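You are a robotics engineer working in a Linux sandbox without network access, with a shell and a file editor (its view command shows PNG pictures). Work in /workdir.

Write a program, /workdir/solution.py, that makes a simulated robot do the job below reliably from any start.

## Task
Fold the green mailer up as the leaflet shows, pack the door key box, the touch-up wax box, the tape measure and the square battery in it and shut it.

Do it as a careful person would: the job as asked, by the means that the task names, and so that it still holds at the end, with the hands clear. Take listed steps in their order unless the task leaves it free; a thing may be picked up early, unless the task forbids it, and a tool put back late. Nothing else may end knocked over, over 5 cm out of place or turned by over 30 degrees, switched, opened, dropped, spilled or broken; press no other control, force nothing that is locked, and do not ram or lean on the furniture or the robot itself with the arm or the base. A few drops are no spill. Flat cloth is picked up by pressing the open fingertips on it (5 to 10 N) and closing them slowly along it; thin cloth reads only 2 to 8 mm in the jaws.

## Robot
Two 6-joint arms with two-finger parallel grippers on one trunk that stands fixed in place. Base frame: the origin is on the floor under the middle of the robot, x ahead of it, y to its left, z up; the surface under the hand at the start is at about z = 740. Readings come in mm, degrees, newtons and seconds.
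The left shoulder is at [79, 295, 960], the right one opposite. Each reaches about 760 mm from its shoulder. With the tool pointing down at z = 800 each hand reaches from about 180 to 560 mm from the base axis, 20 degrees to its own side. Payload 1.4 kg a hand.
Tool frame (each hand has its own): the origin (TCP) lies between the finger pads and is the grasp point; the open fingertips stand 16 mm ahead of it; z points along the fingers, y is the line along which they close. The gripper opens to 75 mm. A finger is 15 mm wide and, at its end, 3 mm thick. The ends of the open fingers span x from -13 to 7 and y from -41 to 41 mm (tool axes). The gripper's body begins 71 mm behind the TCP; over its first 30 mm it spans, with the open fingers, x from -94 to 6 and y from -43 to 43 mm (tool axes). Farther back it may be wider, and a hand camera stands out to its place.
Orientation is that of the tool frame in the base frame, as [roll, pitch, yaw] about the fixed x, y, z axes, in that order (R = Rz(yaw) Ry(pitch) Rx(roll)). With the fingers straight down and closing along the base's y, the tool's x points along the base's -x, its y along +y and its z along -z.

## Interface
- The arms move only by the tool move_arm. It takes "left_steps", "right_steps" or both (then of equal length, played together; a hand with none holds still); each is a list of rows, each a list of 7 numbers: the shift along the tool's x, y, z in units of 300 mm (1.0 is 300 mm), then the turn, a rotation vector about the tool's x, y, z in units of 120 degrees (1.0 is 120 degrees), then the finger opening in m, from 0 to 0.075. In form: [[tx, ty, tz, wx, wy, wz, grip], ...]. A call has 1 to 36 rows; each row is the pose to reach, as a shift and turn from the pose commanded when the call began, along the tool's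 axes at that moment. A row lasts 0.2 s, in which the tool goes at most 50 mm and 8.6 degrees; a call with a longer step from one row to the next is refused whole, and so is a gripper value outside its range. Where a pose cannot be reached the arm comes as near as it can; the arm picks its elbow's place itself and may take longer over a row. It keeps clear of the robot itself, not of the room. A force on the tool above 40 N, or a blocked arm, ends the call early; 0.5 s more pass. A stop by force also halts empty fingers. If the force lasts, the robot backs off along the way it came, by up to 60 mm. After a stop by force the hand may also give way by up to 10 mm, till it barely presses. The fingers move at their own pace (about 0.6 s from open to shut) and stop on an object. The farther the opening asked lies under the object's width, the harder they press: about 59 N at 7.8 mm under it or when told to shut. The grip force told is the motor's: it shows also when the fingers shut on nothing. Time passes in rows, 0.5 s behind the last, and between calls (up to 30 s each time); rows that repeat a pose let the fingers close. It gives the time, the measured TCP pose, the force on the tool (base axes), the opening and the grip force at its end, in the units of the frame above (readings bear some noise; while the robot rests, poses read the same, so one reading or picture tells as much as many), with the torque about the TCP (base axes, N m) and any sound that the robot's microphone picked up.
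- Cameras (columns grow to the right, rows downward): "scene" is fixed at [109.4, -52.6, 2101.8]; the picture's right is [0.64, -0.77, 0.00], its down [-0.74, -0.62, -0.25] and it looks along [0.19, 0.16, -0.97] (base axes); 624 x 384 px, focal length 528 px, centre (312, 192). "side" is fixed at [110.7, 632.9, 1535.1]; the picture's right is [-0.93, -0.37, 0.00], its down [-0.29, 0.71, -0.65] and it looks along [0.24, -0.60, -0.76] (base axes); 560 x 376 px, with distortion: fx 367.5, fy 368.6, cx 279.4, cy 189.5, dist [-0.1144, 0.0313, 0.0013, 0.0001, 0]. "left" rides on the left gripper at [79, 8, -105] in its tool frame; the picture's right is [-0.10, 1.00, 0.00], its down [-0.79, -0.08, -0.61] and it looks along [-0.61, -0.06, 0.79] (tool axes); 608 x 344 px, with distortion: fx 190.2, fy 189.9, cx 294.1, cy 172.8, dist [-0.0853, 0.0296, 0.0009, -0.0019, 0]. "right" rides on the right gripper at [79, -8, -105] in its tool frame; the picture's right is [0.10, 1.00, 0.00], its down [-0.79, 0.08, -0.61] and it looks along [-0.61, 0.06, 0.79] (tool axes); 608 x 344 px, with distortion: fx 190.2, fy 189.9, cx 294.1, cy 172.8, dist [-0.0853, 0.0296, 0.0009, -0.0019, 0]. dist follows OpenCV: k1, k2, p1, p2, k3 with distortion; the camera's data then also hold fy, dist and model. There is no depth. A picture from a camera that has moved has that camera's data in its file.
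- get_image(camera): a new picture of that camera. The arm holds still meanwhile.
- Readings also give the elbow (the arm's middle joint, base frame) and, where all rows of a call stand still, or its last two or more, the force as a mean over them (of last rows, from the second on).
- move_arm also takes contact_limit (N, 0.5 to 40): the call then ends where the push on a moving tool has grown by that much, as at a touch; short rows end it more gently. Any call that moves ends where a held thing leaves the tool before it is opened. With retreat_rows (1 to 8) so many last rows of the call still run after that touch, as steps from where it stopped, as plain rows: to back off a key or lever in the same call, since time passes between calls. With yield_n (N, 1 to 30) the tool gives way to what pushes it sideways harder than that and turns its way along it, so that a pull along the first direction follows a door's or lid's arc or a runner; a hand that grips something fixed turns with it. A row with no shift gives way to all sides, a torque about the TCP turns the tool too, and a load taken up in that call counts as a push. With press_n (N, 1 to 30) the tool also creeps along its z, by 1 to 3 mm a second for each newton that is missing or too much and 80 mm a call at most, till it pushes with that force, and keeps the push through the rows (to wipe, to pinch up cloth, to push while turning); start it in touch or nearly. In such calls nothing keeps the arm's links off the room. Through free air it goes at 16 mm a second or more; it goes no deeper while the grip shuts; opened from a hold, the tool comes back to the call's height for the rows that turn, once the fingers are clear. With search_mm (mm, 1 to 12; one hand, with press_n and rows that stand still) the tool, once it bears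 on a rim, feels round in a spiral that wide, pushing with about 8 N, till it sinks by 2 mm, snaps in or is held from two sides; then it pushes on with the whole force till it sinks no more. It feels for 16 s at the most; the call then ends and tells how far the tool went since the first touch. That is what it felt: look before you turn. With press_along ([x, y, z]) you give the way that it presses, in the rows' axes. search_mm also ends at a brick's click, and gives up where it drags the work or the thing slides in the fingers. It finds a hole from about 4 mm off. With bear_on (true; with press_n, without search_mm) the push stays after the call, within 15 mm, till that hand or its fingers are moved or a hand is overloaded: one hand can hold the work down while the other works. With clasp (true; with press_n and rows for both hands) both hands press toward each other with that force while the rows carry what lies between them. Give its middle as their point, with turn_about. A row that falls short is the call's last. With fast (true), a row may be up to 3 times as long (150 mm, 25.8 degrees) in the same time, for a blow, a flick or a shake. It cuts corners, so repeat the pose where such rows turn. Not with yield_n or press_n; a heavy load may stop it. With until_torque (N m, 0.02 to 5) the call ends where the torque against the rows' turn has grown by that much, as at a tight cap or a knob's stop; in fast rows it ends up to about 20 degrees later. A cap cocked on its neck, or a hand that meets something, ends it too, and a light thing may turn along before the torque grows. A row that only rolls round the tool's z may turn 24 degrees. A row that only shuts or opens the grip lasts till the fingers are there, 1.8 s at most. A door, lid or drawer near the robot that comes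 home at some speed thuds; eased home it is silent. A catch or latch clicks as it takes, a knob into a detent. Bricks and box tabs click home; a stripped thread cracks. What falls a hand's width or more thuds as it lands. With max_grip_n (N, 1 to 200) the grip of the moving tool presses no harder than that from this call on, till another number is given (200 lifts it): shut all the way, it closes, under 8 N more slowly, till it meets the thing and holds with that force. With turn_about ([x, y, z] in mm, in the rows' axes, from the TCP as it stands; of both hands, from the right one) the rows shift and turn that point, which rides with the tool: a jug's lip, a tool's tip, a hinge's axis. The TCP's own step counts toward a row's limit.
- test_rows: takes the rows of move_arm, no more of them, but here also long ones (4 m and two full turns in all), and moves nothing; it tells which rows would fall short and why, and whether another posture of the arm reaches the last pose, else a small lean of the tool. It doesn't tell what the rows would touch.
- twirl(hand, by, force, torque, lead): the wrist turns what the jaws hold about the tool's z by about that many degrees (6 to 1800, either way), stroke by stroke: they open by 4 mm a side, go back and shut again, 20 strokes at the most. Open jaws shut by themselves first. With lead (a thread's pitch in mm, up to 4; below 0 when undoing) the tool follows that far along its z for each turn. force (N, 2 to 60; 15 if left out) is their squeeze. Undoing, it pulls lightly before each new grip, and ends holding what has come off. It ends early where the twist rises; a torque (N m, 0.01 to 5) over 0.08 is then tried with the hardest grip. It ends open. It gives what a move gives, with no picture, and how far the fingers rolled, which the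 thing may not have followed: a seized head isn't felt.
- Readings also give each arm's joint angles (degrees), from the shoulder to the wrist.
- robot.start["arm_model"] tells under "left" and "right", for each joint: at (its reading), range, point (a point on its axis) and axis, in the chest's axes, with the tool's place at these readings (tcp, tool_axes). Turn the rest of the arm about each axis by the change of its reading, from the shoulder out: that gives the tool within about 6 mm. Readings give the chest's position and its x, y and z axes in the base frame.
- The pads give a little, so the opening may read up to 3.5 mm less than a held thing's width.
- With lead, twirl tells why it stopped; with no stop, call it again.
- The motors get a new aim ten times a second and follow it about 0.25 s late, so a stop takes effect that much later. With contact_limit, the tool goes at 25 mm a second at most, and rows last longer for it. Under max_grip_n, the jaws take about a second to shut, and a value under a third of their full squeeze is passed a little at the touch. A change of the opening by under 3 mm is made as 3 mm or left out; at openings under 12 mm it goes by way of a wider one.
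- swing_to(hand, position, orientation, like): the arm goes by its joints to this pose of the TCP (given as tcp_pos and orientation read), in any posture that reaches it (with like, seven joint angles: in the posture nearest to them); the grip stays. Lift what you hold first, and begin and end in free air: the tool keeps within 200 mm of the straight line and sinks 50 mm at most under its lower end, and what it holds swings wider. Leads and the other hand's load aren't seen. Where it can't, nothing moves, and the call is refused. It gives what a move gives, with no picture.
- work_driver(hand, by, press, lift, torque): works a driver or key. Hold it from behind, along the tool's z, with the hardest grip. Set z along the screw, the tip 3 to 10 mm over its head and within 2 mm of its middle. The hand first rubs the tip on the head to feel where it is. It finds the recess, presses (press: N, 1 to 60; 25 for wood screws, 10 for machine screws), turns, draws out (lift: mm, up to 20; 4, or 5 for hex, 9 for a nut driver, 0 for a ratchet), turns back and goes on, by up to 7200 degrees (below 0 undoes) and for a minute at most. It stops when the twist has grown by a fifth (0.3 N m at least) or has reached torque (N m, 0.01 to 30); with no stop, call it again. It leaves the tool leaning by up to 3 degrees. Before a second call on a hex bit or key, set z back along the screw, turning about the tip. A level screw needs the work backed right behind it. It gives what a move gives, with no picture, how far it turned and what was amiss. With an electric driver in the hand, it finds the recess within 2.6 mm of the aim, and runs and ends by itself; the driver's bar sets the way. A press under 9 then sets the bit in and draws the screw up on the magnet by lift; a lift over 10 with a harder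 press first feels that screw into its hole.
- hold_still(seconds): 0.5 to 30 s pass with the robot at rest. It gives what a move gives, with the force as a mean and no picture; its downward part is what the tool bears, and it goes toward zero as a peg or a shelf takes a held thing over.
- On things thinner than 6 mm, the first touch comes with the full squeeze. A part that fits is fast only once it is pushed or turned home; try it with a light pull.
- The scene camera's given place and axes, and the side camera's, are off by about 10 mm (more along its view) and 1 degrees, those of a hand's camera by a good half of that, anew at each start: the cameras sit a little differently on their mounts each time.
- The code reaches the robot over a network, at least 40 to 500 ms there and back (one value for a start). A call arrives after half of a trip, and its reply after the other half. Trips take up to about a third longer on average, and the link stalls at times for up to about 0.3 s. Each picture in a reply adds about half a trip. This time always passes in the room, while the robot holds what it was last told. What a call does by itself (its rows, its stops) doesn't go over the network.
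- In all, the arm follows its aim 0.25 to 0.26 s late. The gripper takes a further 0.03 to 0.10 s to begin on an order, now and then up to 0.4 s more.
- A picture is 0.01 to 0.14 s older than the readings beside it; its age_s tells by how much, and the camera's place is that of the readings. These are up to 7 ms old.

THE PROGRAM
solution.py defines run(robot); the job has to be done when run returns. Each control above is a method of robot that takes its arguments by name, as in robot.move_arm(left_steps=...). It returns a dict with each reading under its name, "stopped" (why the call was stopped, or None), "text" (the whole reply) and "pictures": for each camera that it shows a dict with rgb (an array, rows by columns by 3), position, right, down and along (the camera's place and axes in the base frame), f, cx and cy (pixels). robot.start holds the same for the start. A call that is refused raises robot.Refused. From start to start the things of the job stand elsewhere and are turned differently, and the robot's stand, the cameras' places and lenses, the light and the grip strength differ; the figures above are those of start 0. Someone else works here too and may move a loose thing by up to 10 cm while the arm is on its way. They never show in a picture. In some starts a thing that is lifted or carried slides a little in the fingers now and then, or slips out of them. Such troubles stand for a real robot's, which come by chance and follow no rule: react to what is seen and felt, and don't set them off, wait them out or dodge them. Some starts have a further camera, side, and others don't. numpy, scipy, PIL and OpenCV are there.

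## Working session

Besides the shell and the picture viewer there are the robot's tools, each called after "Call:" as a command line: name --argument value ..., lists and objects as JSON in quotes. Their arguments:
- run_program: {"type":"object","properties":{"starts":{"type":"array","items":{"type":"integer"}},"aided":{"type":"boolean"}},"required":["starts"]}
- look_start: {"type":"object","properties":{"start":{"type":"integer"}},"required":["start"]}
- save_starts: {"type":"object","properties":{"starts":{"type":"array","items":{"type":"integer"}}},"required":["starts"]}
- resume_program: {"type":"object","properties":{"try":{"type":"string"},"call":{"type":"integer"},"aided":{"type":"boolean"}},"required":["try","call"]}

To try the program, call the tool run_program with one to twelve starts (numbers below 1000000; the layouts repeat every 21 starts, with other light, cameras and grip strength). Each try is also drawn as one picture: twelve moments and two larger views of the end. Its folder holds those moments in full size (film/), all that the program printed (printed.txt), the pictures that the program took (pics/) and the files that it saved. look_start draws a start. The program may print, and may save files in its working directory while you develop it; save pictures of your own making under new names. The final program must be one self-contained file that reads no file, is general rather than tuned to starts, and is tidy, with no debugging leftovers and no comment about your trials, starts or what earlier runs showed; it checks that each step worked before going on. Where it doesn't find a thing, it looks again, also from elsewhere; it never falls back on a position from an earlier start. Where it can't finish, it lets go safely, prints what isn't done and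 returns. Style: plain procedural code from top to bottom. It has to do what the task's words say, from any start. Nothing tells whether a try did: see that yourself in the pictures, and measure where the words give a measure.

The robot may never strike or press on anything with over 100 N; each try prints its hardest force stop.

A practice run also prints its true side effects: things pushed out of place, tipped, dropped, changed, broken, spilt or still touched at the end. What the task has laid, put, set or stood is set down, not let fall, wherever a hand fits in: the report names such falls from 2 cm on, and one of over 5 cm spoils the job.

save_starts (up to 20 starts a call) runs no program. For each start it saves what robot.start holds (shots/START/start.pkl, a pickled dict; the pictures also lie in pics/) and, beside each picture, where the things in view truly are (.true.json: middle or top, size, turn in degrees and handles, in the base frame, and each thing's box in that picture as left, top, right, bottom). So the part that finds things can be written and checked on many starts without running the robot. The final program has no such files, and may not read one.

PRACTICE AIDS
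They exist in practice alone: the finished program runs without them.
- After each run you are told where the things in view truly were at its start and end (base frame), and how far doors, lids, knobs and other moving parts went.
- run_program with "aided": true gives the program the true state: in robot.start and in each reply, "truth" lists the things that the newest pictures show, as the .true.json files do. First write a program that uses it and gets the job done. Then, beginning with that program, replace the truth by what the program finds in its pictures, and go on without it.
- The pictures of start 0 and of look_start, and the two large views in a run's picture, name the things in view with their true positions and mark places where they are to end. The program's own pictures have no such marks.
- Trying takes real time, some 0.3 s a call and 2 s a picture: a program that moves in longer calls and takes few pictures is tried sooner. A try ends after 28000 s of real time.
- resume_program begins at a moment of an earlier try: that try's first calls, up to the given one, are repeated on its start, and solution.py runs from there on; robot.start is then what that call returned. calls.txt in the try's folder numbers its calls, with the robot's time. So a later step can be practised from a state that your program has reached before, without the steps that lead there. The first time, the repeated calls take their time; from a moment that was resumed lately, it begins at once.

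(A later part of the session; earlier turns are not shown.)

```bash
cd /workdir; cat src/c_see* src/c_things*
```

```text
# ---------------------------------------------------------------- pictures

def project(pic, C, points):
    """Pixels and depths of points for a camera standing at the frame C."""
    local = (np.asarray(points, float) - C[:3, 3]) @ C[:3, :3]
    depth = local[..., 2]
    x, y = local[..., 0] / np.maximum(depth, 1.0), local[..., 1] / np.maximum(depth, 1.0)
    k1, k2, p1, p2, k3 = np.zeros(5) if pic.get('dist') is None else pic['dist']
    r2 = np.minimum(x * x + y * y, 4.0)
    k = 1 + r2 * (k1 + r2 * (k2 + r2 * k3))
    x, y = x * k + 2 * p1 * x * y + p2 * (r2 + 2 * x * x), y * k + p1 * (r2 + 2 * y * y) + 2 * p2 * x * y
    pixels = np.stack([pic['f'] * x + pic['cx'], (pic.get('fy') or pic['f']) * y + pic['cy']], -1) - 0.5
    return np.clip(pixels, -5000, 5000), depth


def level_point(pic, C, pixel, height):
    """The point at this height above the table that a camera without distortion shows at the pixel."""
    ray = C[:3, :3] @ np.r_[(np.asarray(pixel) - [pic['cx'], pic['cy']]) / pic['f'], 1]
    return C[:3, 3] + ray * (TABLE + height - C[2, 3]) / ray[2]


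def sample(image, pixels):
    """The image's values at these pixels, and zero beyond its border."""
    flat = pixels.reshape(-1, 2).astype(np.float32)
    block = np.resize(flat, (len(flat) // 512 + 1, 512, 2))
    values = cv2.remap(image, block, None, cv2.INTER_LINEAR)
    return values.reshape(-1, *image.shape[2:])[:len(flat)].reshape(*pixels.shape[:-1], *image.shape[2:])


def fill(mask, pixels, value):
    cv2.fillPoly(mask, [np.round(8 * pixels).astype(np.int32)], value, shift=3)


def green_share(rgb):
    """How much of each pixel is green card, from 0 to 1."""
    red, green, blue = np.moveaxis(rgb, -1, 0)
    hue = np.minimum(green - (red + blue) / 2, 1.3 * (green - red) + 0.04 * green) / (red + green + blue + 15)
    smooth = cv2.blur(hue, (5, 5))
    low = np.percentile(smooth, 25)
    card = smooth[smooth > low + 0.06]
    high = np.median(card) if len(card) > 200 else low + 0.14
    return np.clip((hue - low) / (high - low), 0, 1).astype(np.float32)


def brown_lines(rgb):
    """How much each pixel lies on a thin brown line, as the card's cut edges do, from 0 to 1."""
    red, green, blue = np.moveaxis(cv2.GaussianBlur(rgb, (0, 0), 0.6), -1, 0)
    lines = cv2.morphologyEx((2 * red - green - blue) / (red + green + blue + 30), cv2.MORPH_TOPHAT, np.ones((7, 7)))
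    return cv2.dilate(np.clip(lines / 0.12 - 0.25, 0, 1), np.ones((3, 3)))


def photo(camera):
    reply = S['robot'].get_image(camera=camera)
    S['reply'] = {**S['reply'], **reply}
    pic = dict(reply['pictures'][camera], name=camera, arms=[bulk(hand, where(hand), width(hand)) for hand in HANDS if hand != camera])
    pic['rgb'] = np.asarray(pic['rgb'], np.float32)
    pic['green'] = green_share(pic['rgb'])
    pic['given'] = frame(aim(pic['along'], pic['right']), pic['position'])
    if camera in HANDS:
        pic.update(tool=reading(camera), joints=joints_for(camera, reading(camera)), width=width(camera))
    return pic


def posed(pic):
    """The picture with its camera's frame as now known, a mask of what the robot does not hide, and what speaks for card."""
    name, clear = pic['name'], np.ones(pic['green'].shape, np.float32)
    if name in HANDS:
        C = true_pose(name, pic['joints'], S['error'][name]) @ S['mount'][name]
        finger = np.vstack([FINGER, [(11, 22, -68), (-40, 22, -68), (-80, 0, -50)]]) + pic['width'] / 2 * Y
        body = [(12, -45, -60), (12, 45, -60), (5, 52, -90), (-20, 52, -140), (-20, -52, -140), (5, -52, -90)]
        for shape in (finger, finger * [1, -1, 1], body):
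            fill(clear, project(pic, S['mount'][name], shape)[0], 0)
    else:
        C = S.get('scene', pic['given'])
    for centres, radii in pic['arms']:
        for pixel, depth, radius in zip(*project(pic, C, centres), radii):
            if depth > 60:
                cv2.circle(clear, (int(pixel[0]), int(pixel[1])), int(pic['f'] * radius / depth), 0, -1)
    clear = cv2.erode(clear, np.ones((7, 7)), borderValue=0)
    tint = cv2.blur(pic['rgb'] + 4, (3, 3))
    tint /= tint.sum(-1, keepdims=True)
    grey = np.linalg.norm(tint - np.median(tint, (0, 1)), axis=-1) < 0.1
    evidence = pic['green'] - grey * (1 - pic['green'])
    return dict(pic, camera=C, clear=clear, evidence=evidence * clear, brown=brown_lines(pic['rgb']) * clear)


def normals_in_picture(pixels, ahead):
    along = ahead - pixels
    return np.stack([along[:, 1], -along[:, 0]], 1) / (np.linalg.norm(along, axis=1)[:, None] + 1e-9)


def best_step(score, offsets, reach):
    """The offset and the height of each row's peak, with a slight liking for the middle."""
    k = np.clip(np.argmax(score * (1 - 0.3 * (offsets / reach) ** 2), 1), 1, len(offsets) - 2)
    before, peak, after = (score[np.arange(len(k)), k + step] for step in (-1, 0, 1))
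    return offsets[k] + 0.5 * np.clip(0.5 * (before - after) / np.minimum(before - 2 * peak + after, -1e-6), -1, 1), peak


# ---------------------------------------------------------------- seeing the mailer

def silhouette(pic, C, place, folds):
    pixels = project(pic, C, folded(on_table(place), folds, RIM_POINT + CARD / 2 * Z))[0]
    mask = np.zeros(pic['green'].shape, np.float32)
    for number in range(len(PANELS)):
        fill(mask, pixels[RIM_PANEL == number], 1)
    return mask


def agreement(pics, place, folds):
    """The area in mm2 that these pictures show green where the mailer would be, less the area that they show grey."""
    return sum(np.vdot(pic['evidence'], silhouette(pic, pic['camera'], place, folds))
               * (np.linalg.norm(pic['camera'][:3, 3] - on_table(place)[:3, 3]) / pic['f']) ** 2 for pic in pics)


def top_edge(pics, place, folds, name):
    """How clearly these pictures show a cut edge along the top of this panel."""
    rim, beyond = (folded(on_table(place), folds, RIM_POINT + CARD / 2 * Z + d) for d in (0, RIM_NORMAL))
    top = rim[(RIM_PANEL == list(PANELS).index(name)) & (beyond[:, 2] > rim[:, 2] + 0.6)]
    return sum(sample(pic['brown'], project(pic, pic['camera'], top)[0]).mean() for pic in pics if len(top))


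def best_shift(pic, mask, reach):
    """How well at best the mask covers the picture's green when shifted by up to reach pixels, and by what shift."""
    left, top, wide, high = cv2.boundingRect(mask.astype(np.uint8))
    if not wide:
        return 0.0, np.zeros(2)
    field = np.pad(pic['evidence'], reach)[top:top + high + 2 * reach, left:left + wide + 2 * reach]
    _, score, _, corner = cv2.minMaxLoc(cv2.matchTemplate(field, mask[top:top + high, left:left + wide], cv2.TM_CCORR))
    return score, np.array(corner) - reach


def rough_place(scene, place, folds, turns, reach):
    """The mailer's place from the scene picture, sought within reach of this place and at these turns from it."""
    C, found = scene['camera'], []
    middle = project(scene, C, on_table(place)[:3, 3])[0]
    for turn in turns:
        mask = silhouette(scene, C, place + turn * Z, folds)
        score, shift = best_shift(scene, mask, int(reach * scene['f'] / (C[2, 3] - TABLE)))
        found.append((score, *level_point(scene, C, middle + 0.5 + shift, 0)[:2], wrapped(place[2] + turn)))
    return np.array(max(found)[1:])


def find_edges(pic, C, place, folds, reach):
    """The rim points that stand against the background: panels, points, the edges' pixels and normals, and how many were sought."""
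    box = on_table(place)
    rim = folded(box, folds, RIM_POINT)
    outward, face = (((folded(box, folds, RIM_POINT + d) - rim) * (C[:3, 3] - rim)).sum(1) > 0 for d in (RIM_NORMAL, Z))
    points = RIM_POINT + CARD * Z * (outward != face)[:, None]
    (pixels, depth), (ahead, _), (inside, _) = (project(pic, C, folded(box, folds, p)) for p in (
        points, points + np.cross(RIM_NORMAL, Z), RIM_POINT - 2 * RIM_NORMAL + CARD / 2 * Z))
    normals = normals_in_picture(pixels, ahead)
    normals *= np.sign(((pixels - inside) * normals).sum(1))[:, None]
    mask = silhouette(pic, C, place, folds)
    inner, near, far = (sample(mask, pixels + d * normals) > 0.5 for d in (-2, 2.5, reach + 3))
    sought = inner & ~near & ~far & (depth > 20) & (sample(pic['clear'], pixels) > 0.99)
    offsets = np.arange(-reach - 3, reach + 3.01, 0.5)
    run = np.cumsum(sample(pic['green'], pixels[:, None] + offsets[:, None] * normals[:, None]), 1)
    shift, strength = best_step((2 * run[:, 6:-6] - run[:, :-12] - run[:, 12:]) / 6, offsets[6:-6] + 0.25, reach)
    found = pixels + shift[:, None] * normals
    seen = sought & (strength > 0.35) & (sample(pic['clear'], found) > 0.99)
    return RIM_PANEL[seen], points[seen], found[seen], normals[seen], sought.sum()


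def fit_outline(pics, place, guess, free, place_sigma, camera_sigmas, reaches):
    """Fit the mailer's place, the free folds and the cameras to the edges in these pictures.

    Gives the place, the folds, the cameras' frames, the last camera's covariance, and how many edge points fit and were sought.
    """
    def unpack(x):
        cameras = [nudged(pic['camera'], by) for pic, by in zip(pics, x[3 + len(free):].reshape(-1, 6))]
        return x[:3], {**guess, **dict(zip(free, x[3:]))}, cameras

    def misses(x):
        place, folds, cameras = unpack(x)
        return np.concatenate([((project(pic, C, folded(on_table(place), folds, points, numbers))[0] - found) * normals).sum(1)
                               for pic, C, (numbers, points, found, normals, _) in zip(pics, cameras, edges)])

    x = centre = np.r_[place, [guess[name] for name in free], np.zeros(6 * len(pics))]
    sigma = np.r_[[place_sigma] * 3, [3] * len(free), np.repeat(camera_sigmas, 3)]
    for reach in reaches:
        place, folds, cameras = unpack(x)
        edges = [find_edges(pic, C, place, folds, reach) for pic, C in zip(pics, cameras)]
        x, cover = solve(misses, x, centre, sigma, max(0.7, reach / 4), 2)
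    return *unpack(x), cover[-6:, -6:], np.sum(np.abs(misses(x)) < 1.2), sum(edge[-1] for edge in edges)


def recognise(pics, changed, turns, reach):
    """Update the mailer's place and folds from these pictures, the scene's first, and tell whether its outline fits them."""
    folds = dict(S['folds'])
    place = rough_place(pics[0], S['place'], folds, turns, reach)
    loose = [] if not folds['back'] else ['lid'] if folds['left outer'] > 80 else ['front', 'back', 'lid']
    free = [name for name in FOLDS if name in (*changed, *loose)]
    cameras = [(1.0, 0.03)] + [(1.2, 0.4)] * (len(pics) - 1)

    def liking(name, angle):
        tried = {**folds, name: angle}
        cut = top_edge(pics, place, tried, name) if name.endswith(('ear', 'front')) else 0
        return agreement(pics, place, tried) + 1200 * cut - 3 * abs(angle - S['folds'][name])

    for _ in range(2):
        for name in changed:
            folds[name] = max(range(-20, 131, 5), key=lambda angle: liking(name, angle))
        place = rough_place(pics[0], place, folds, range(-4, 5, 2), 25)
        place, folds, _, _, hits, sought = fit_outline(pics, place, folds, free, 10, cameras, (7, 5, 3, 2))
    if hits > max(40, 0.5 * sought):
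        S['place'], S['folds'] = place, folds
    return hits > max(40, 0.5 * sought)


def survey(*changed):
    """Look at the mailer with the scene camera and the free hands' cameras, and note its place and the changed folds."""
    free_hands = [hand for hand in HANDS if hand not in (S['holder'], S['carrying'])]
    for aside in (0, 90):
        stand_back(*free_hands)
        if aside:
            drive({hand: [shifted(lookout(hand), [-20, aside * side_of(hand), -40])] for hand in free_hands}, rest=1)
        S['pictures'] = [posed(photo(camera)) for camera in ('scene', *free_hands)]
        if recognise(S['pictures'], changed, range(-24, 25, 4), 130) or recognise(S['pictures'], FOLDS, range(-180, 180, 5), 300):
            return
    raise RuntimeError('the mailer is not to be made out')


def expect_in_place():
    """Make sure with the scene camera that the mailer still lies where it was last seen."""
    scene = posed(photo('scene'))
    place = rough_place(scene, S['place'], S['folds'], range(-24, 25, 4), 130)
    gain = agreement([scene], place, S['folds']) - max(0, agreement([scene], S['place'], S['folds']))
    expect(gain < 2000 or np.linalg.norm(wrapped(place - S['place'])) < 9, 'the mailer has been moved')


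# ---------------------------------------------------------------- calibration

def fit_mount(hand, pics):
    """Find how the hand's camera sits, from the outlines of the open fingers in its pictures."""
    pic, given = pics[0], inv(pics[0]['tool']) @ pics[0]['given']
    points, ahead = [], []
    for a, b, count in zip(FINGER, FINGER[1:], (8, 6, 1, 1, 7, 9, 5)):
        for side in (1, -1):
            for share in (np.arange(count) + 0.5) / count * 0.8 + 0.1:
                points.append((a + share * (b - a) + 37.5 * Y) * [1, side, 1])
                ahead.append(points[-1] + side * unit(b - a) * [1, side, 1])
    rgb = cv2.GaussianBlur(np.mean([p['rgb'] for p in pics], 0), (0, 0), 0.7)
    light = rgb[..., 1] + 1.5 * np.maximum(0, rgb[..., 1] - (rgb[..., 0] + rgb[..., 2]) / 2)

    def outline(x):
        pixels = project(pic, nudged(given, x), points)[0]
        return pixels, normals_in_picture(pixels, project(pic, nudged(given, x), ahead)[0])

    def contrast(x):
        pixels, normals = outline(x)
        outside, inside = sample(light, pixels + 3 * normals), sample(light, pixels - 3 * normals)
        return np.minimum((outside - inside) / (outside + inside + 10), 0.25).mean()

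    x = max((np.array([a, b, c, 0, 0, 0.0]) for a in range(-15, 16, 3) for b in range(-9, 10, 3) for c in range(-18, 19, 3)), key=contrast)
    for reach in (5, 3, 2, 2):
        pixels, normals = outline(x)
        offsets = np.arange(-reach - 1, reach + 1.01, 0.5)
        profile = sample(light, pixels[:, None] + offsets[:, None] * normals[:, None])
        found = pixels + best_step(profile[:, 4:] - profile[:, :-4], offsets[2:-2], 10 * reach)[0][:, None] * normals
        x, _ = solve(lambda x: ((outline(x)[0] - found) * normals).sum(1), x, 0, [10] * 3 + [0.6] * 3, max(0.4, reach / 5), 4)
    S['mount'][hand] = nudged(given, x)


def sight_blank(pic):
    """Where the hand's camera stood in the flat blank's frame, and the weight of that sighting; None if the outline does not fit."""
    pic = posed(pic)
    across_px, down_px = best_shift(pic, silhouette(pic, pic['camera'], S['place'], {}), 30)[1]
    pic['camera'] = pic['camera'] @ frame(rot([down_px, -across_px, 0], np.degrees(0.8 / pic['f'])), np.zeros(3))
    _, _, (C,), cover, hits, sought = fit_outline([pic], S['place'], {}, [], 0.001, [30, 8], (16, 10, 6, 4, 3, 3))
    if hits < max(50, 0.5 * sought):
        return None
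    lever = np.eye(6)
    lever[:3, 3:] = np.radians(np.cross(np.eye(3), C[:3, 3] - (C @ inv(S['mount'][pic['name']]))[:3, 3])).T
    noise = 4 * cover + lever @ np.diag([0.8] * 3 + [0.2] * 3) ** 2 @ lever.T
    return pic, inv(on_table(S['place'])) @ C, np.linalg.inv(np.linalg.cholesky(noise))


def fit_arms(sightings):
    """Fit the errors of both arms and the blank's place to the sightings."""
    def unpack(x):
        return dict(zip(HANDS, x[3:].reshape(2, -1)))

    def residuals(x):
        misses = []
        for pic, C, weight in sightings:
            hand, seen = pic['name'], on_table(x[:3]) @ C
            reckoned = true_pose(hand, pic['joints'], unpack(x)[hand]) @ S['mount'][hand]
            misses.append(weight @ np.r_[reckoned[:3, 3] - seen[:3, 3], turn_of(reckoned @ inv(seen))])
        return np.concatenate(misses)

    x = np.r_[S['place'], S['error']['left'], S['error']['right']]
    x, _ = solve(residuals, x, np.r_[S['place'], 0 * x[3:]], np.r_[[100] * 3, ERROR_SIGMA, ERROR_SIGMA], 1.5, 4)
    S['place'], S['error'] = x[:3], unpack(x)


def study_poses(hand):
    """Poses over the flat blank, like those that the hand will work in."""
    s = side_of(hand)
    courses = (((400, 110, 870), (0, 0, -1), (-1, 0, 0)), ((400, 150, 830), (0.1, -1.2, -1), (-1, 0, 0)),
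               ((390, 130, 850), (0.15, -0.6, -1), (-0.5, -1, 0)), ((400, 30, 850), (0.5, 0, -1), (-1, 0, 0)),
               ((390, -10, 840), (0, -0.25, -1), (-1, 0.4, 0)), ((360, 60, 830), (0, -0.7, -1), (0, 1, 0)))
    return [lookout(hand)] + [frame(aim(np.multiply(z, [1, s, 1]), np.multiply(x, [1, s, 1])), np.multiply(p, [1, s, 1])) for p, z, x in courses]


def find_blank(scene):
    place = rough_place(scene, np.array([400.0, 0, 0]), {}, range(-180, 180, 5), 300)
    place, _, _, _, hits, sought = fit_outline([scene], rough_place(scene, place, {}, range(-6, 7), 30), {}, [], 10, [(0.01, 0.01)], (5, 3, 2))
    expect(hits > max(40, 0.3 * sought), 'the flat mailer is not to be seen')
    return place


def calibrate():
    """Use the flat blank as a target to learn how the cameras sit and how far the arms' readings are off."""
    stand_back(*HANDS)
    S['place'] = first = find_blank(posed(photo('scene')))
    sightings = []
    for hand in HANDS:
        pics = []
        for T in study_poses(hand):
            move(hand, *by_joints(hand, T), grip=75, step=42, turn=7.5, rest=1)
            pics.append(photo(hand))
        stand_back(hand)
        fit_mount(hand, pics)
        for some in (pics[:2], pics[2:]):
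            sightings += [sighting for sighting in map(sight_blank, some) if sighting]
            expect(sightings, "the hands' cameras do not make the flat mailer out")
            fit_arms(sightings)
    S['goal'] = {hand: where(hand) for hand in HANDS}
    scene = posed(photo('scene'))
    last = find_blank(scene)
    expect(np.linalg.norm(wrapped(last - first)) < 4, 'the mailer was moved while it was being measured')
    expect(len(sightings) >= 9, "the hands' cameras do not make the flat mailer out")
    scene['camera'] = on_table(S['place']) @ inv(on_table(last)) @ scene['camera']
    S['scene'] = fit_outline([scene], S['place'], {}, [], 0.001, [(10, 0.5)], (3, 2, 2))[2][0]


# ---------------------------------------------------------------- seeing the things

THICK = 17.0
SIZE = {'door key box': (65, 40), 'touch-up wax box': (70, 28), 'tape measure': (44, 44), 'square battery': (48, 26)}
HUE = {'touch-up wax box': (1, 0.1), 'tape measure': (0.2, 1), 'square battery': (-0.6, -0.8)}  # red over green, green over blue
CLEAR = {'door key box': 0.4, 'touch-up wax box': 0.22, 'tape measure': 0.2, 'square battery': 0.12}  # least contrast of the outline


def table_points(height):
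    """Points 5 mm apart all over the table's reachable part."""
    return np.stack(np.meshgrid(np.arange(150, 731, 5), np.arange(-520, 521, 5), TABLE + height), -1)[:, :, 0]


def likeness(pic, name):
    """How much each pixel looks like this thing: the key box is white, the others go by their hue."""
    light = np.log(cv2.GaussianBlur(pic['rgb'], (0, 0), 0.6) + 12)
    pixels = project(pic, pic['camera'], table_points(0)[20:-20, 20:-25])[0]
    bare = (sample(pic['clear'], pixels) > 0.9) & (sample(pic['green'], pixels) < 0.3)
    light -= np.median(sample(light, pixels)[bare], 0) if bare.any() else np.median(light, (0, 1))
    hue = light[..., :2] - light[..., 1:]
    if name in HUE:
        a, b = unit(HUE[name])
        return (hue @ [a, b] - np.abs(hue @ [-b, a])) / 0.6
    white, size = light.min(-1), int(180 * pic['f'] / (pic['camera'][2, 3] - TABLE))
    grey = pic['clear'] * (np.linalg.norm(hue, axis=-1) < 0.25)
    table = grey * (white > -0.6)
    around = cv2.blur(white * table, (size, size)) / (cv2.blur(table, (size, size)) + 1e-3)
    shade = cv2.erode(silhouette(pic, pic['camera'], S['place'], S['folds']), np.ones((5, 5)))
    return grey * (white - around + shade) / 0.35


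def stand_out(pic, like, name, places):
    """How clearly the thing's outline shows on all four sides at each of these places."""
    sides = []
    for quarter in range(4):
        half, span = np.roll(SIZE[name], quarter) / 2
        out = np.stack([cos(places[:, 2] + 90 * quarter), sin(places[:, 2] + 90 * quarter), 0 * places[:, 2]], 1)
        middle = places * [1, 1, 0] + TABLE * Z + half * out
        edge = middle[:, None] + np.linspace(-0.85, 0.85, 7)[:, None] * span * np.cross(Z, out)[:, None]
        comb = edge[:, :, None] + np.array([-4, -2.5, -1, 1, 2.5, 4])[:, None] * out[:, None, None]
        steps = []
        for height in (THICK, 0):
            pixels = project(pic, pic['camera'], comb + height * Z)[0]
            steps.append((sample(like, pixels) @ [1, 1, 1, -1, -1, -1] * sample(pic['clear'], pixels).min(2)).mean(1) / 3)
        facing = ((pic['camera'][:3, 3] - middle) * out).sum(1) > 0
        sides.append(np.where(facing, np.maximum(*steps), steps[0]))
    return np.prod(np.maximum(sides, 0.002), 0) ** 0.25


def spot_thing(pic, name, near=None):
    """The thing's likeliest place in this picture, anywhere or within 60 mm of a place, and how clearly it shows there (over 1 is clear)."""
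    like, points = np.clip((1 if near is None else 2) * likeness(pic, name), 0, 1).astype(np.float32), table_points(THICK)
    pixels = project(pic, pic['camera'], points)[0]
    above = cv2.GaussianBlur(sample(like * pic['clear'], pixels), (0, 0), 1.6)
    around = np.sort([np.roll(above, (round(11 * cos(a)), round(11 * sin(a))), (0, 1)) for a in range(0, 360, 30)], 0)
    blobs = above - around[-2]
    blobs[((points - pic['camera'][:3, 3]) ** 2).sum(-1) > 4.2 * pic['f'] * (pic['camera'][2, 3] - TABLE)] = 0
    if near is not None:
        blobs[np.linalg.norm(points[..., :2] - near[:2], axis=-1) > 60] = 0
    peaks = (blobs == cv2.dilate(blobs, np.ones((5, 5)))) & (blobs > 0.01)
    best = 0.0, None
    for start in points[peaks][np.argsort(-blobs[peaks])[:5]]:
        place = start * [1, 1, 0]
        for shift, turn, count in ((10, 90, 7), (3, 9, 3), (1, 3, 3)):
            places = place + np.stack(np.meshgrid(*[np.linspace(-shift, shift, 7)] * 2, np.linspace(-turn, turn, 2 * count + 1)), -1).reshape(-1, 3)
            scores = stand_out(pic, like, name, places)
            place = places[np.argmax(scores)]
        if scores.max() / CLEAR[name] > best[0]:
            best = scores.max() / CLEAR[name], place
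    return best


def search_poses(hand):
    """Poses from which the hand's camera sees the inner, the outer and the nearest parts of its side of the table."""
    s = side_of(hand)
    sideways = aim(-Z, s * Y)
    return [upright(hand, [370, 50 * s, 925], 10), frame(sideways, [390, 420 * s, 930]), frame(sideways, [390, 220 * s, 960])]


def note_things(pics, names):
    """Note the places of those of these things that the pictures show clearly."""
    for name in names:
        clearness, place = max((spot_thing(pic, name) for pic in pics), key=lambda found: found[0])
        S['things'].pop(name, None)
        if clearness > 1:
            S['things'][name] = place


def find_things(*names):
    """Find these things in the latest pictures or else by looking from elsewhere."""
    note_things(S['pictures'], names)
    for hand in HANDS:
        for T in search_poses(hand):
            missing = [name for name in names if name not in S['things']]
            if missing:
                travel(hand, T, grip=75)
                move(hand)
                note_things([posed(photo('scene')), posed(photo(hand))], missing)
        stand_back(hand)
    for name in names:
        expect(name in S['things'], f'the {name} is not to be seen')
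```

```bash
cd /workdir; cat dev/hooks.py dev/build.py dev/lg.sh; grep -n "def " dev/act.py
```

```text
# ================================================================ dev hooks
import pickle, copy, base64, zlib, inspect, time, traceback
np.set_printoptions(precision=1, suppress=True, linewidth=220)
DEV = {'n': 0, 'skip': None, 'ck': {}, 'shots': 0, 'truth': {}, 'depth': 0}
TRUTH_NAME = {'front wall': 'front', 'back wall': 'back', 'lid': 'lid', 'tuck flap': 'tuck'}
for _s in HANDS:
    TRUTH_NAME.update({_s + ' front ear': _s + ' front ear', _s + ' back ear': _s + ' back ear', _s + ' lid wing': _s + ' wing',
                       _s + ' outer wall': _s + ' outer', _s + ' wall top': _s + ' top', _s + ' inner wall': _s + ' inner'})
def note(*a):
    with open('log.txt', 'a') as f: print(*a, file=f)
def short(n): return ''.join(w[0] for w in n.split()).upper() if ' ' in n else n[0].upper() + n[1]
class Counter:
    def __init__(s, robot): s.robot, s.start, s.Refused = robot, robot.start, robot.Refused
    def __getattr__(s, name):
        def f(**k):
            DEV['n'] += 1
            r = getattr(s.robot, name)(**k)
            take_truth(r)
            return r
        return f
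def take_truth(r):
    if 'truth' not in r: return
    DEV['raw'] = r['truth']; DEV['fresh'] = set()
    for t in r['truth']:
        n = t['name']
        if n == 'green mailer' or n in SIZE: DEV['truth'][n] = np.array([*t['centre'][:2], t['yaw'], t['centre'][2], t.get('tilt', 0)]); DEV['fresh'].add(n)
        elif 'now' in t and n[13:] in TRUTH_NAME: DEV['truth'][TRUTH_NAME[n[13:]]] = t['now']; DEV['fresh'].add(TRUTH_NAME[n[13:]])
def mapped(name='green mailer'):
    if name not in DEV['truth']: return None
    T = DEV.get('map', np.eye(4)) @ on_table(DEV['truth'][name][:3])
    return np.r_[T[:2, 3], np.degrees(np.arctan2(T[1, 0], T[0, 0]))]
def ints(v): return '(' + ','.join('%d' % round(x) for x in v) + ')'
def truth_line():
    if 'green mailer' not in DEV['truth']: return ''
    b = DEV['truth']['green mailer']
    return 'box%s%s ' % (ints(mapped()), '^%d/%d' % (b[3] - 741, b[4]) if b[3] > 743 or b[4] > 2 else '') + ' '.join('%s=%.0f' % (short(n), DEV['truth'][n]) for n in FOLDS if n in DEV['fresh'] and abs(DEV['truth'][n]) > 2.5)
_play = play
def play(paths, grips, **options):
    DEV['depth'] += 1
    try: _play(paths, grips, **options)
    finally:
        DEV['depth'] -= 1
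        r = S['reply']; f = sys._getframe(1)
        while f.f_code.co_name in ('play', 'drive', 'move', 'travel', '<listcomp>', '<dictcomp>'): f = f.f_back
        if r['stopped'] or 'short by' in r['text'] or not DEV['depth'] and f.f_code.co_name not in ('find_command',):
            B = on_table(S['place']) if 'place' in S else np.eye(4)
            note('  %d t%.0f %s:%d' % (DEV['n'], r['clock'], f.f_code.co_name, f.f_lineno - f.f_code.co_firstlineno),
                 *['%s%s w%.0f F%s' % (h[0], ints(apply(inv(B) @ where(h), TIP)), width(h), ints(np.array(r[h + '_ft_force']) @ B[:3, :3])) for h in paths], truth_line(),
                 *['STOP ' + r['stopped'][:90]] * 1 if r['stopped'] else [], *re.findall(r'heard[^\n]*', r['text'])[:1],
                 *['SHORT ' + x[:110] for x in re.findall(r'row \d+: ([^)]*short[^)]*)', r['text'].replace(' (1 is at the shoulder)', ''))[:1]])
import sys
def light_state(): return copy.deepcopy({k: v for k, v in S.items() if k not in ('robot', 'reply', 'pictures')})
_photo = photo
def photo(camera):
    pic = _photo(camera)
    DEV.setdefault('photos', []).append(dict({k: v for k, v in pic.items() if k != 'green'}, rgb=pic['rgb'].astype(np.uint8)))
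    return pic
def dump(kind, **more):
    DEV['shots'] += 1
    pickle.dump(dict(more, kind=kind, n=DEV['n'], pics=DEV.get('photos', []), truth=copy.deepcopy(DEV['truth']), fresh=set(DEV.get('fresh', ())), map=DEV.get('map'), after=light_state()), open('%s_%04d.pkl' % (kind, DEV['n']), 'wb'))
    DEV['photos'] = []
_calibrate = calibrate
def calibrate():
    t0 = time.process_time()
    try: _calibrate()
    finally: dump('cal')
    if 'green mailer' in DEV['truth']: DEV['map'] = on_table(S['place']) @ inv(on_table(DEV['truth']['green mailer'][:3]))
    note('CAL', S['place'], DEV['truth'].get('green mailer'), S['error'], 'cpu %.0f' % (time.process_time() - t0))
_survey = survey
def survey(*changed, **k):
    if DEV['skip']: return
    before, t0 = light_state(), time.process_time(); DEV['photos'] = []
    try: _survey(*changed, **k)
    except RuntimeError as e:
        note('SURVEY FAILED', e)
        if not OVERRIDE: raise
    finally: dump('survey', before=before, changed=changed)
    tr = DEV['truth']
    note('SURVEY', DEV['n'], ints(S['place']), 'err', wrapped(S['place'] - mapped()) if tr else '', ' '.join('%s=%.0f%s' % (short(n), S['folds'][n], '/%.0f' % tr[n] if n in DEV.get('fresh', ()) else '') for n in FOLDS if max(abs(S['folds'][n]), abs(tr.get(n, 0))) > 4), 'cpu %.1f' % (time.process_time() - t0))
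    if OVERRIDE and tr:
        if np.abs(wrapped(S['place'] - mapped())).max() > 5: S['place'] = mapped(); note('OVERRIDE place')
        for n in FOLDS:
            if n in DEV['fresh'] and abs(S['folds'][n] - tr[n]) > 12: S['folds'][n] = tr[n]; note('OVERRIDE', n)
_find_things = find_things
def find_things(*names):
    if DEV['skip']: return
    try: _find_things(*names)
    except RuntimeError as e:
        note('FIND FAILED', e)
        if not OVERRIDE: raise
    finally:
        if DEV.get('photos'): dump('find', names=names)
    for n in names:
        p, t = S['things'].get(n), mapped(n)
        note('THING', n, p, 'true', t, DEV['truth'][n][3:] if t is not None else '', 'in box', place_in_box(n) if p is not None else '')
        if OVERRIDE and t is not None and (p is None or np.linalg.norm(p[:2] - t[:2]) > 12): S['things'][n] = t; note('OVERRIDE', n)
_spot = spot_thing
def spot_thing(pic, name, near=None):
    c, p = _spot(pic, name, near)
    if near is not None:
        note('   SPOT', name, '%.1f' % c, p, 'true', mapped(name)); dump('spot', name=name, near=near)
    return c, p
_hold, _measure_up, _attempt = hold, measure_up, attempt
def hold(*a):
    if not DEV['skip']: _hold(*a)
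def measure_up():
    if 'SAVED' in globals():
        DEV['skip'], DEV['n'], st, DEV['map'], DEV['truth'] = pickle.loads(zlib.decompress(base64.b64decode(SAVED)))
        S.update(st); take_truth(S['reply']); DEV['saved'] = copy.deepcopy(st); S['things'].update({n: np.zeros(3) for n in SIZE if n not in S['things']})
    else: _measure_up()
def attempt(what, *a, **k):
    if DEV['skip']:
        if what != DEV['skip']: return
        DEV['skip'] = None; S.update(DEV['saved'])
        S['pictures'] = [posed(photo(c)) for c in ('scene', *[h for h in HANDS if h != S['holder']])]
    else:
        DEV['ck'][what] = (what, DEV['n'], light_state(), DEV.get('map'), copy.deepcopy(DEV['truth'])); pickle.dump(DEV['ck'], open('ckpt.pkl', 'wb'))
    note('ATTEMPT', what, 'call', DEV['n'], 't%.0f' % S['reply']['clock'])
    if STOP and what.startswith(STOP): raise KeyboardInterrupt
    _attempt(what, *a, **k)
_print = print
def print(*a, **k):
    if 'file' not in k: note('PRINT', *a)
    _print(*a, **k)
_run = run
def run(robot):
    take_truth(robot.start)
    try: _run(Counter(robot))
    except KeyboardInterrupt: note('STOPPED')
    except Exception: note(traceback.format_exc()); raise
    note('END t%.0f calls %d' % (S['reply']['clock'], DEV['n']))
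_in_place = expect_in_place
def expect_in_place():
    DEV['photos'] = []
    try: _in_place()
    finally: dump('check')
_drive = drive
def drive(paths, grips=None, step=25.0, turn=5.0, rest=0, **options):
    f = sys._getframe(1)
    while f.f_code.co_name in ('move', 'travel'): f = f.f_back
    n = max(map(len, paths.values()))
    if f.f_code.co_name in SPLIT and step < 10 and n > 3:
        for k in range(0, n, 2): _drive({h: p[k:k + 2] for h, p in paths.items()}, grips, step, turn, rest * (k + 2 >= n), **options)
    else: _drive(paths, grips, step, turn, rest, **options)
# python3 dev/build.py [dev] [override] [stop=TEXT] [run=045_start11 at=TEXT] [extra=file]
import sys, pickle, base64, zlib, glob, py_compile
opt = dict((a.split('=', 1) + [1])[:2] for a in sys.argv[1:])
src = '\n\n\n'.join(open('/workdir/src/%s.py' % f).read().strip('\n') for f in 'a_core b_model c_see c_things d_fold e_pack f_run'.split()) + '\n'
if 'extra' in opt: src += open(opt['extra']).read()
if opt:
    src += '\nOVERRIDE, STOP, SPLIT = %r, %r, %r\n' % ('override' in opt, opt.get('stop'), opt.get('split', '').split(',')) + open('/workdir/dev/hooks.py').read()
if 'run' in opt:
    d = glob.glob('/workdir/runs/%s*' % opt['run'])[0]
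    ck = pickle.load(open(d + '/ckpt.pkl', 'rb'))
    st = [v for k, v in ck.items() if opt['at'] in k][0]
    src += '\nSAVED = %r\n' % base64.b64encode(zlib.compress(pickle.dumps(st)))
    print('resume', d.split('/')[-1], 'call', st[1], st[0])
open('/workdir/solution.py', 'w').write(src)
py_compile.compile('/workdir/solution.py', doraise=True)
print(len(src.splitlines()), 'lines')
#!/bin/bash
# lg.sh run [from-regex] [to-regex]: compact log
sed -n "/${2:-.}/,/${3:-^END}/p" /workdir/runs/$1*/log.txt | grep -v "stand_back\|find_things:\|calibrate:" | sed -E 's/ (Fr|Ba|[RL](FE|BE|O|T|I))=(8[89]|9[012])( |$)/ /g; s/ (Fr|Ba|[RL](FE|BE|O|T|I))=(8[89]|9[012])( |$)/ /g; s/^  //' | cut -c1-${W:-190}
7:def other(hand):
11:def side_of(hand):
15:def width(hand):
19:def pose(point, z, x, jaw=(0, 0, 0), box=None):
26:def shifted(T, by):
30:def pressing(hand, T, force):
37:def upright(hand, point, lean=15):
41:def rest_pose(hand):
45:def wrapped(degrees):
49:def place_of(box):
53:def drag_blank(goal, limit):
83:def across(v, z, lean, jaw=0.0, x=20, box=None):
89:def on_front(angle, radius=34, raised=0):
95:def lift_front_edge(hand):
109:def crease_long_walls(hand):
124:def behind(v, sign, radius, angle, lean):
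129:def in_box(vector):
133:def overfold_long_walls(hand):
151:def over_front(hand, u, z, lean, wall=90, out=0):
158:def turn_box(hand, goal):
173:def holding(hand, wall):
177:def take_front(hand, wall):
187:def release_front(hand):
193:def on_ear(hand, end, angle, out, near, twist, z, radius=36):
203:def between(table, value):
207:def fold_ear(hand, end):
219:def from_side(hand, u, v, z, lean, near=0, jaw=0.0):
226:def on_inner_wall(hand, outer, roll, lean, near, opening, radius=40):
237:def clicks():
241:def right_back_wall(hand):
249:def raise_side_wall(hand):
259:def crease_wall_top(hand):
267:def roll_side_wall(hand):
276:def seat_side_wall(hand):
293:def on_wing(hand, angle, radius=39):
303:def fold_wing(hand):
314:def lid_frame(panel, lid, tuck=0):
318:def holding_tuck(hand, lid, tuck, out=0, slant=12):
323:def crease_tuck(hand):
335:def astride_lid(hand, point, near, jaw):
341:def on_tuck(hand, lid, tuck, near, opening, inward=0, closing=0):
348:def on_lid(hand, lid, near, opening, force=0):
358:def shut_lid(hand):
```

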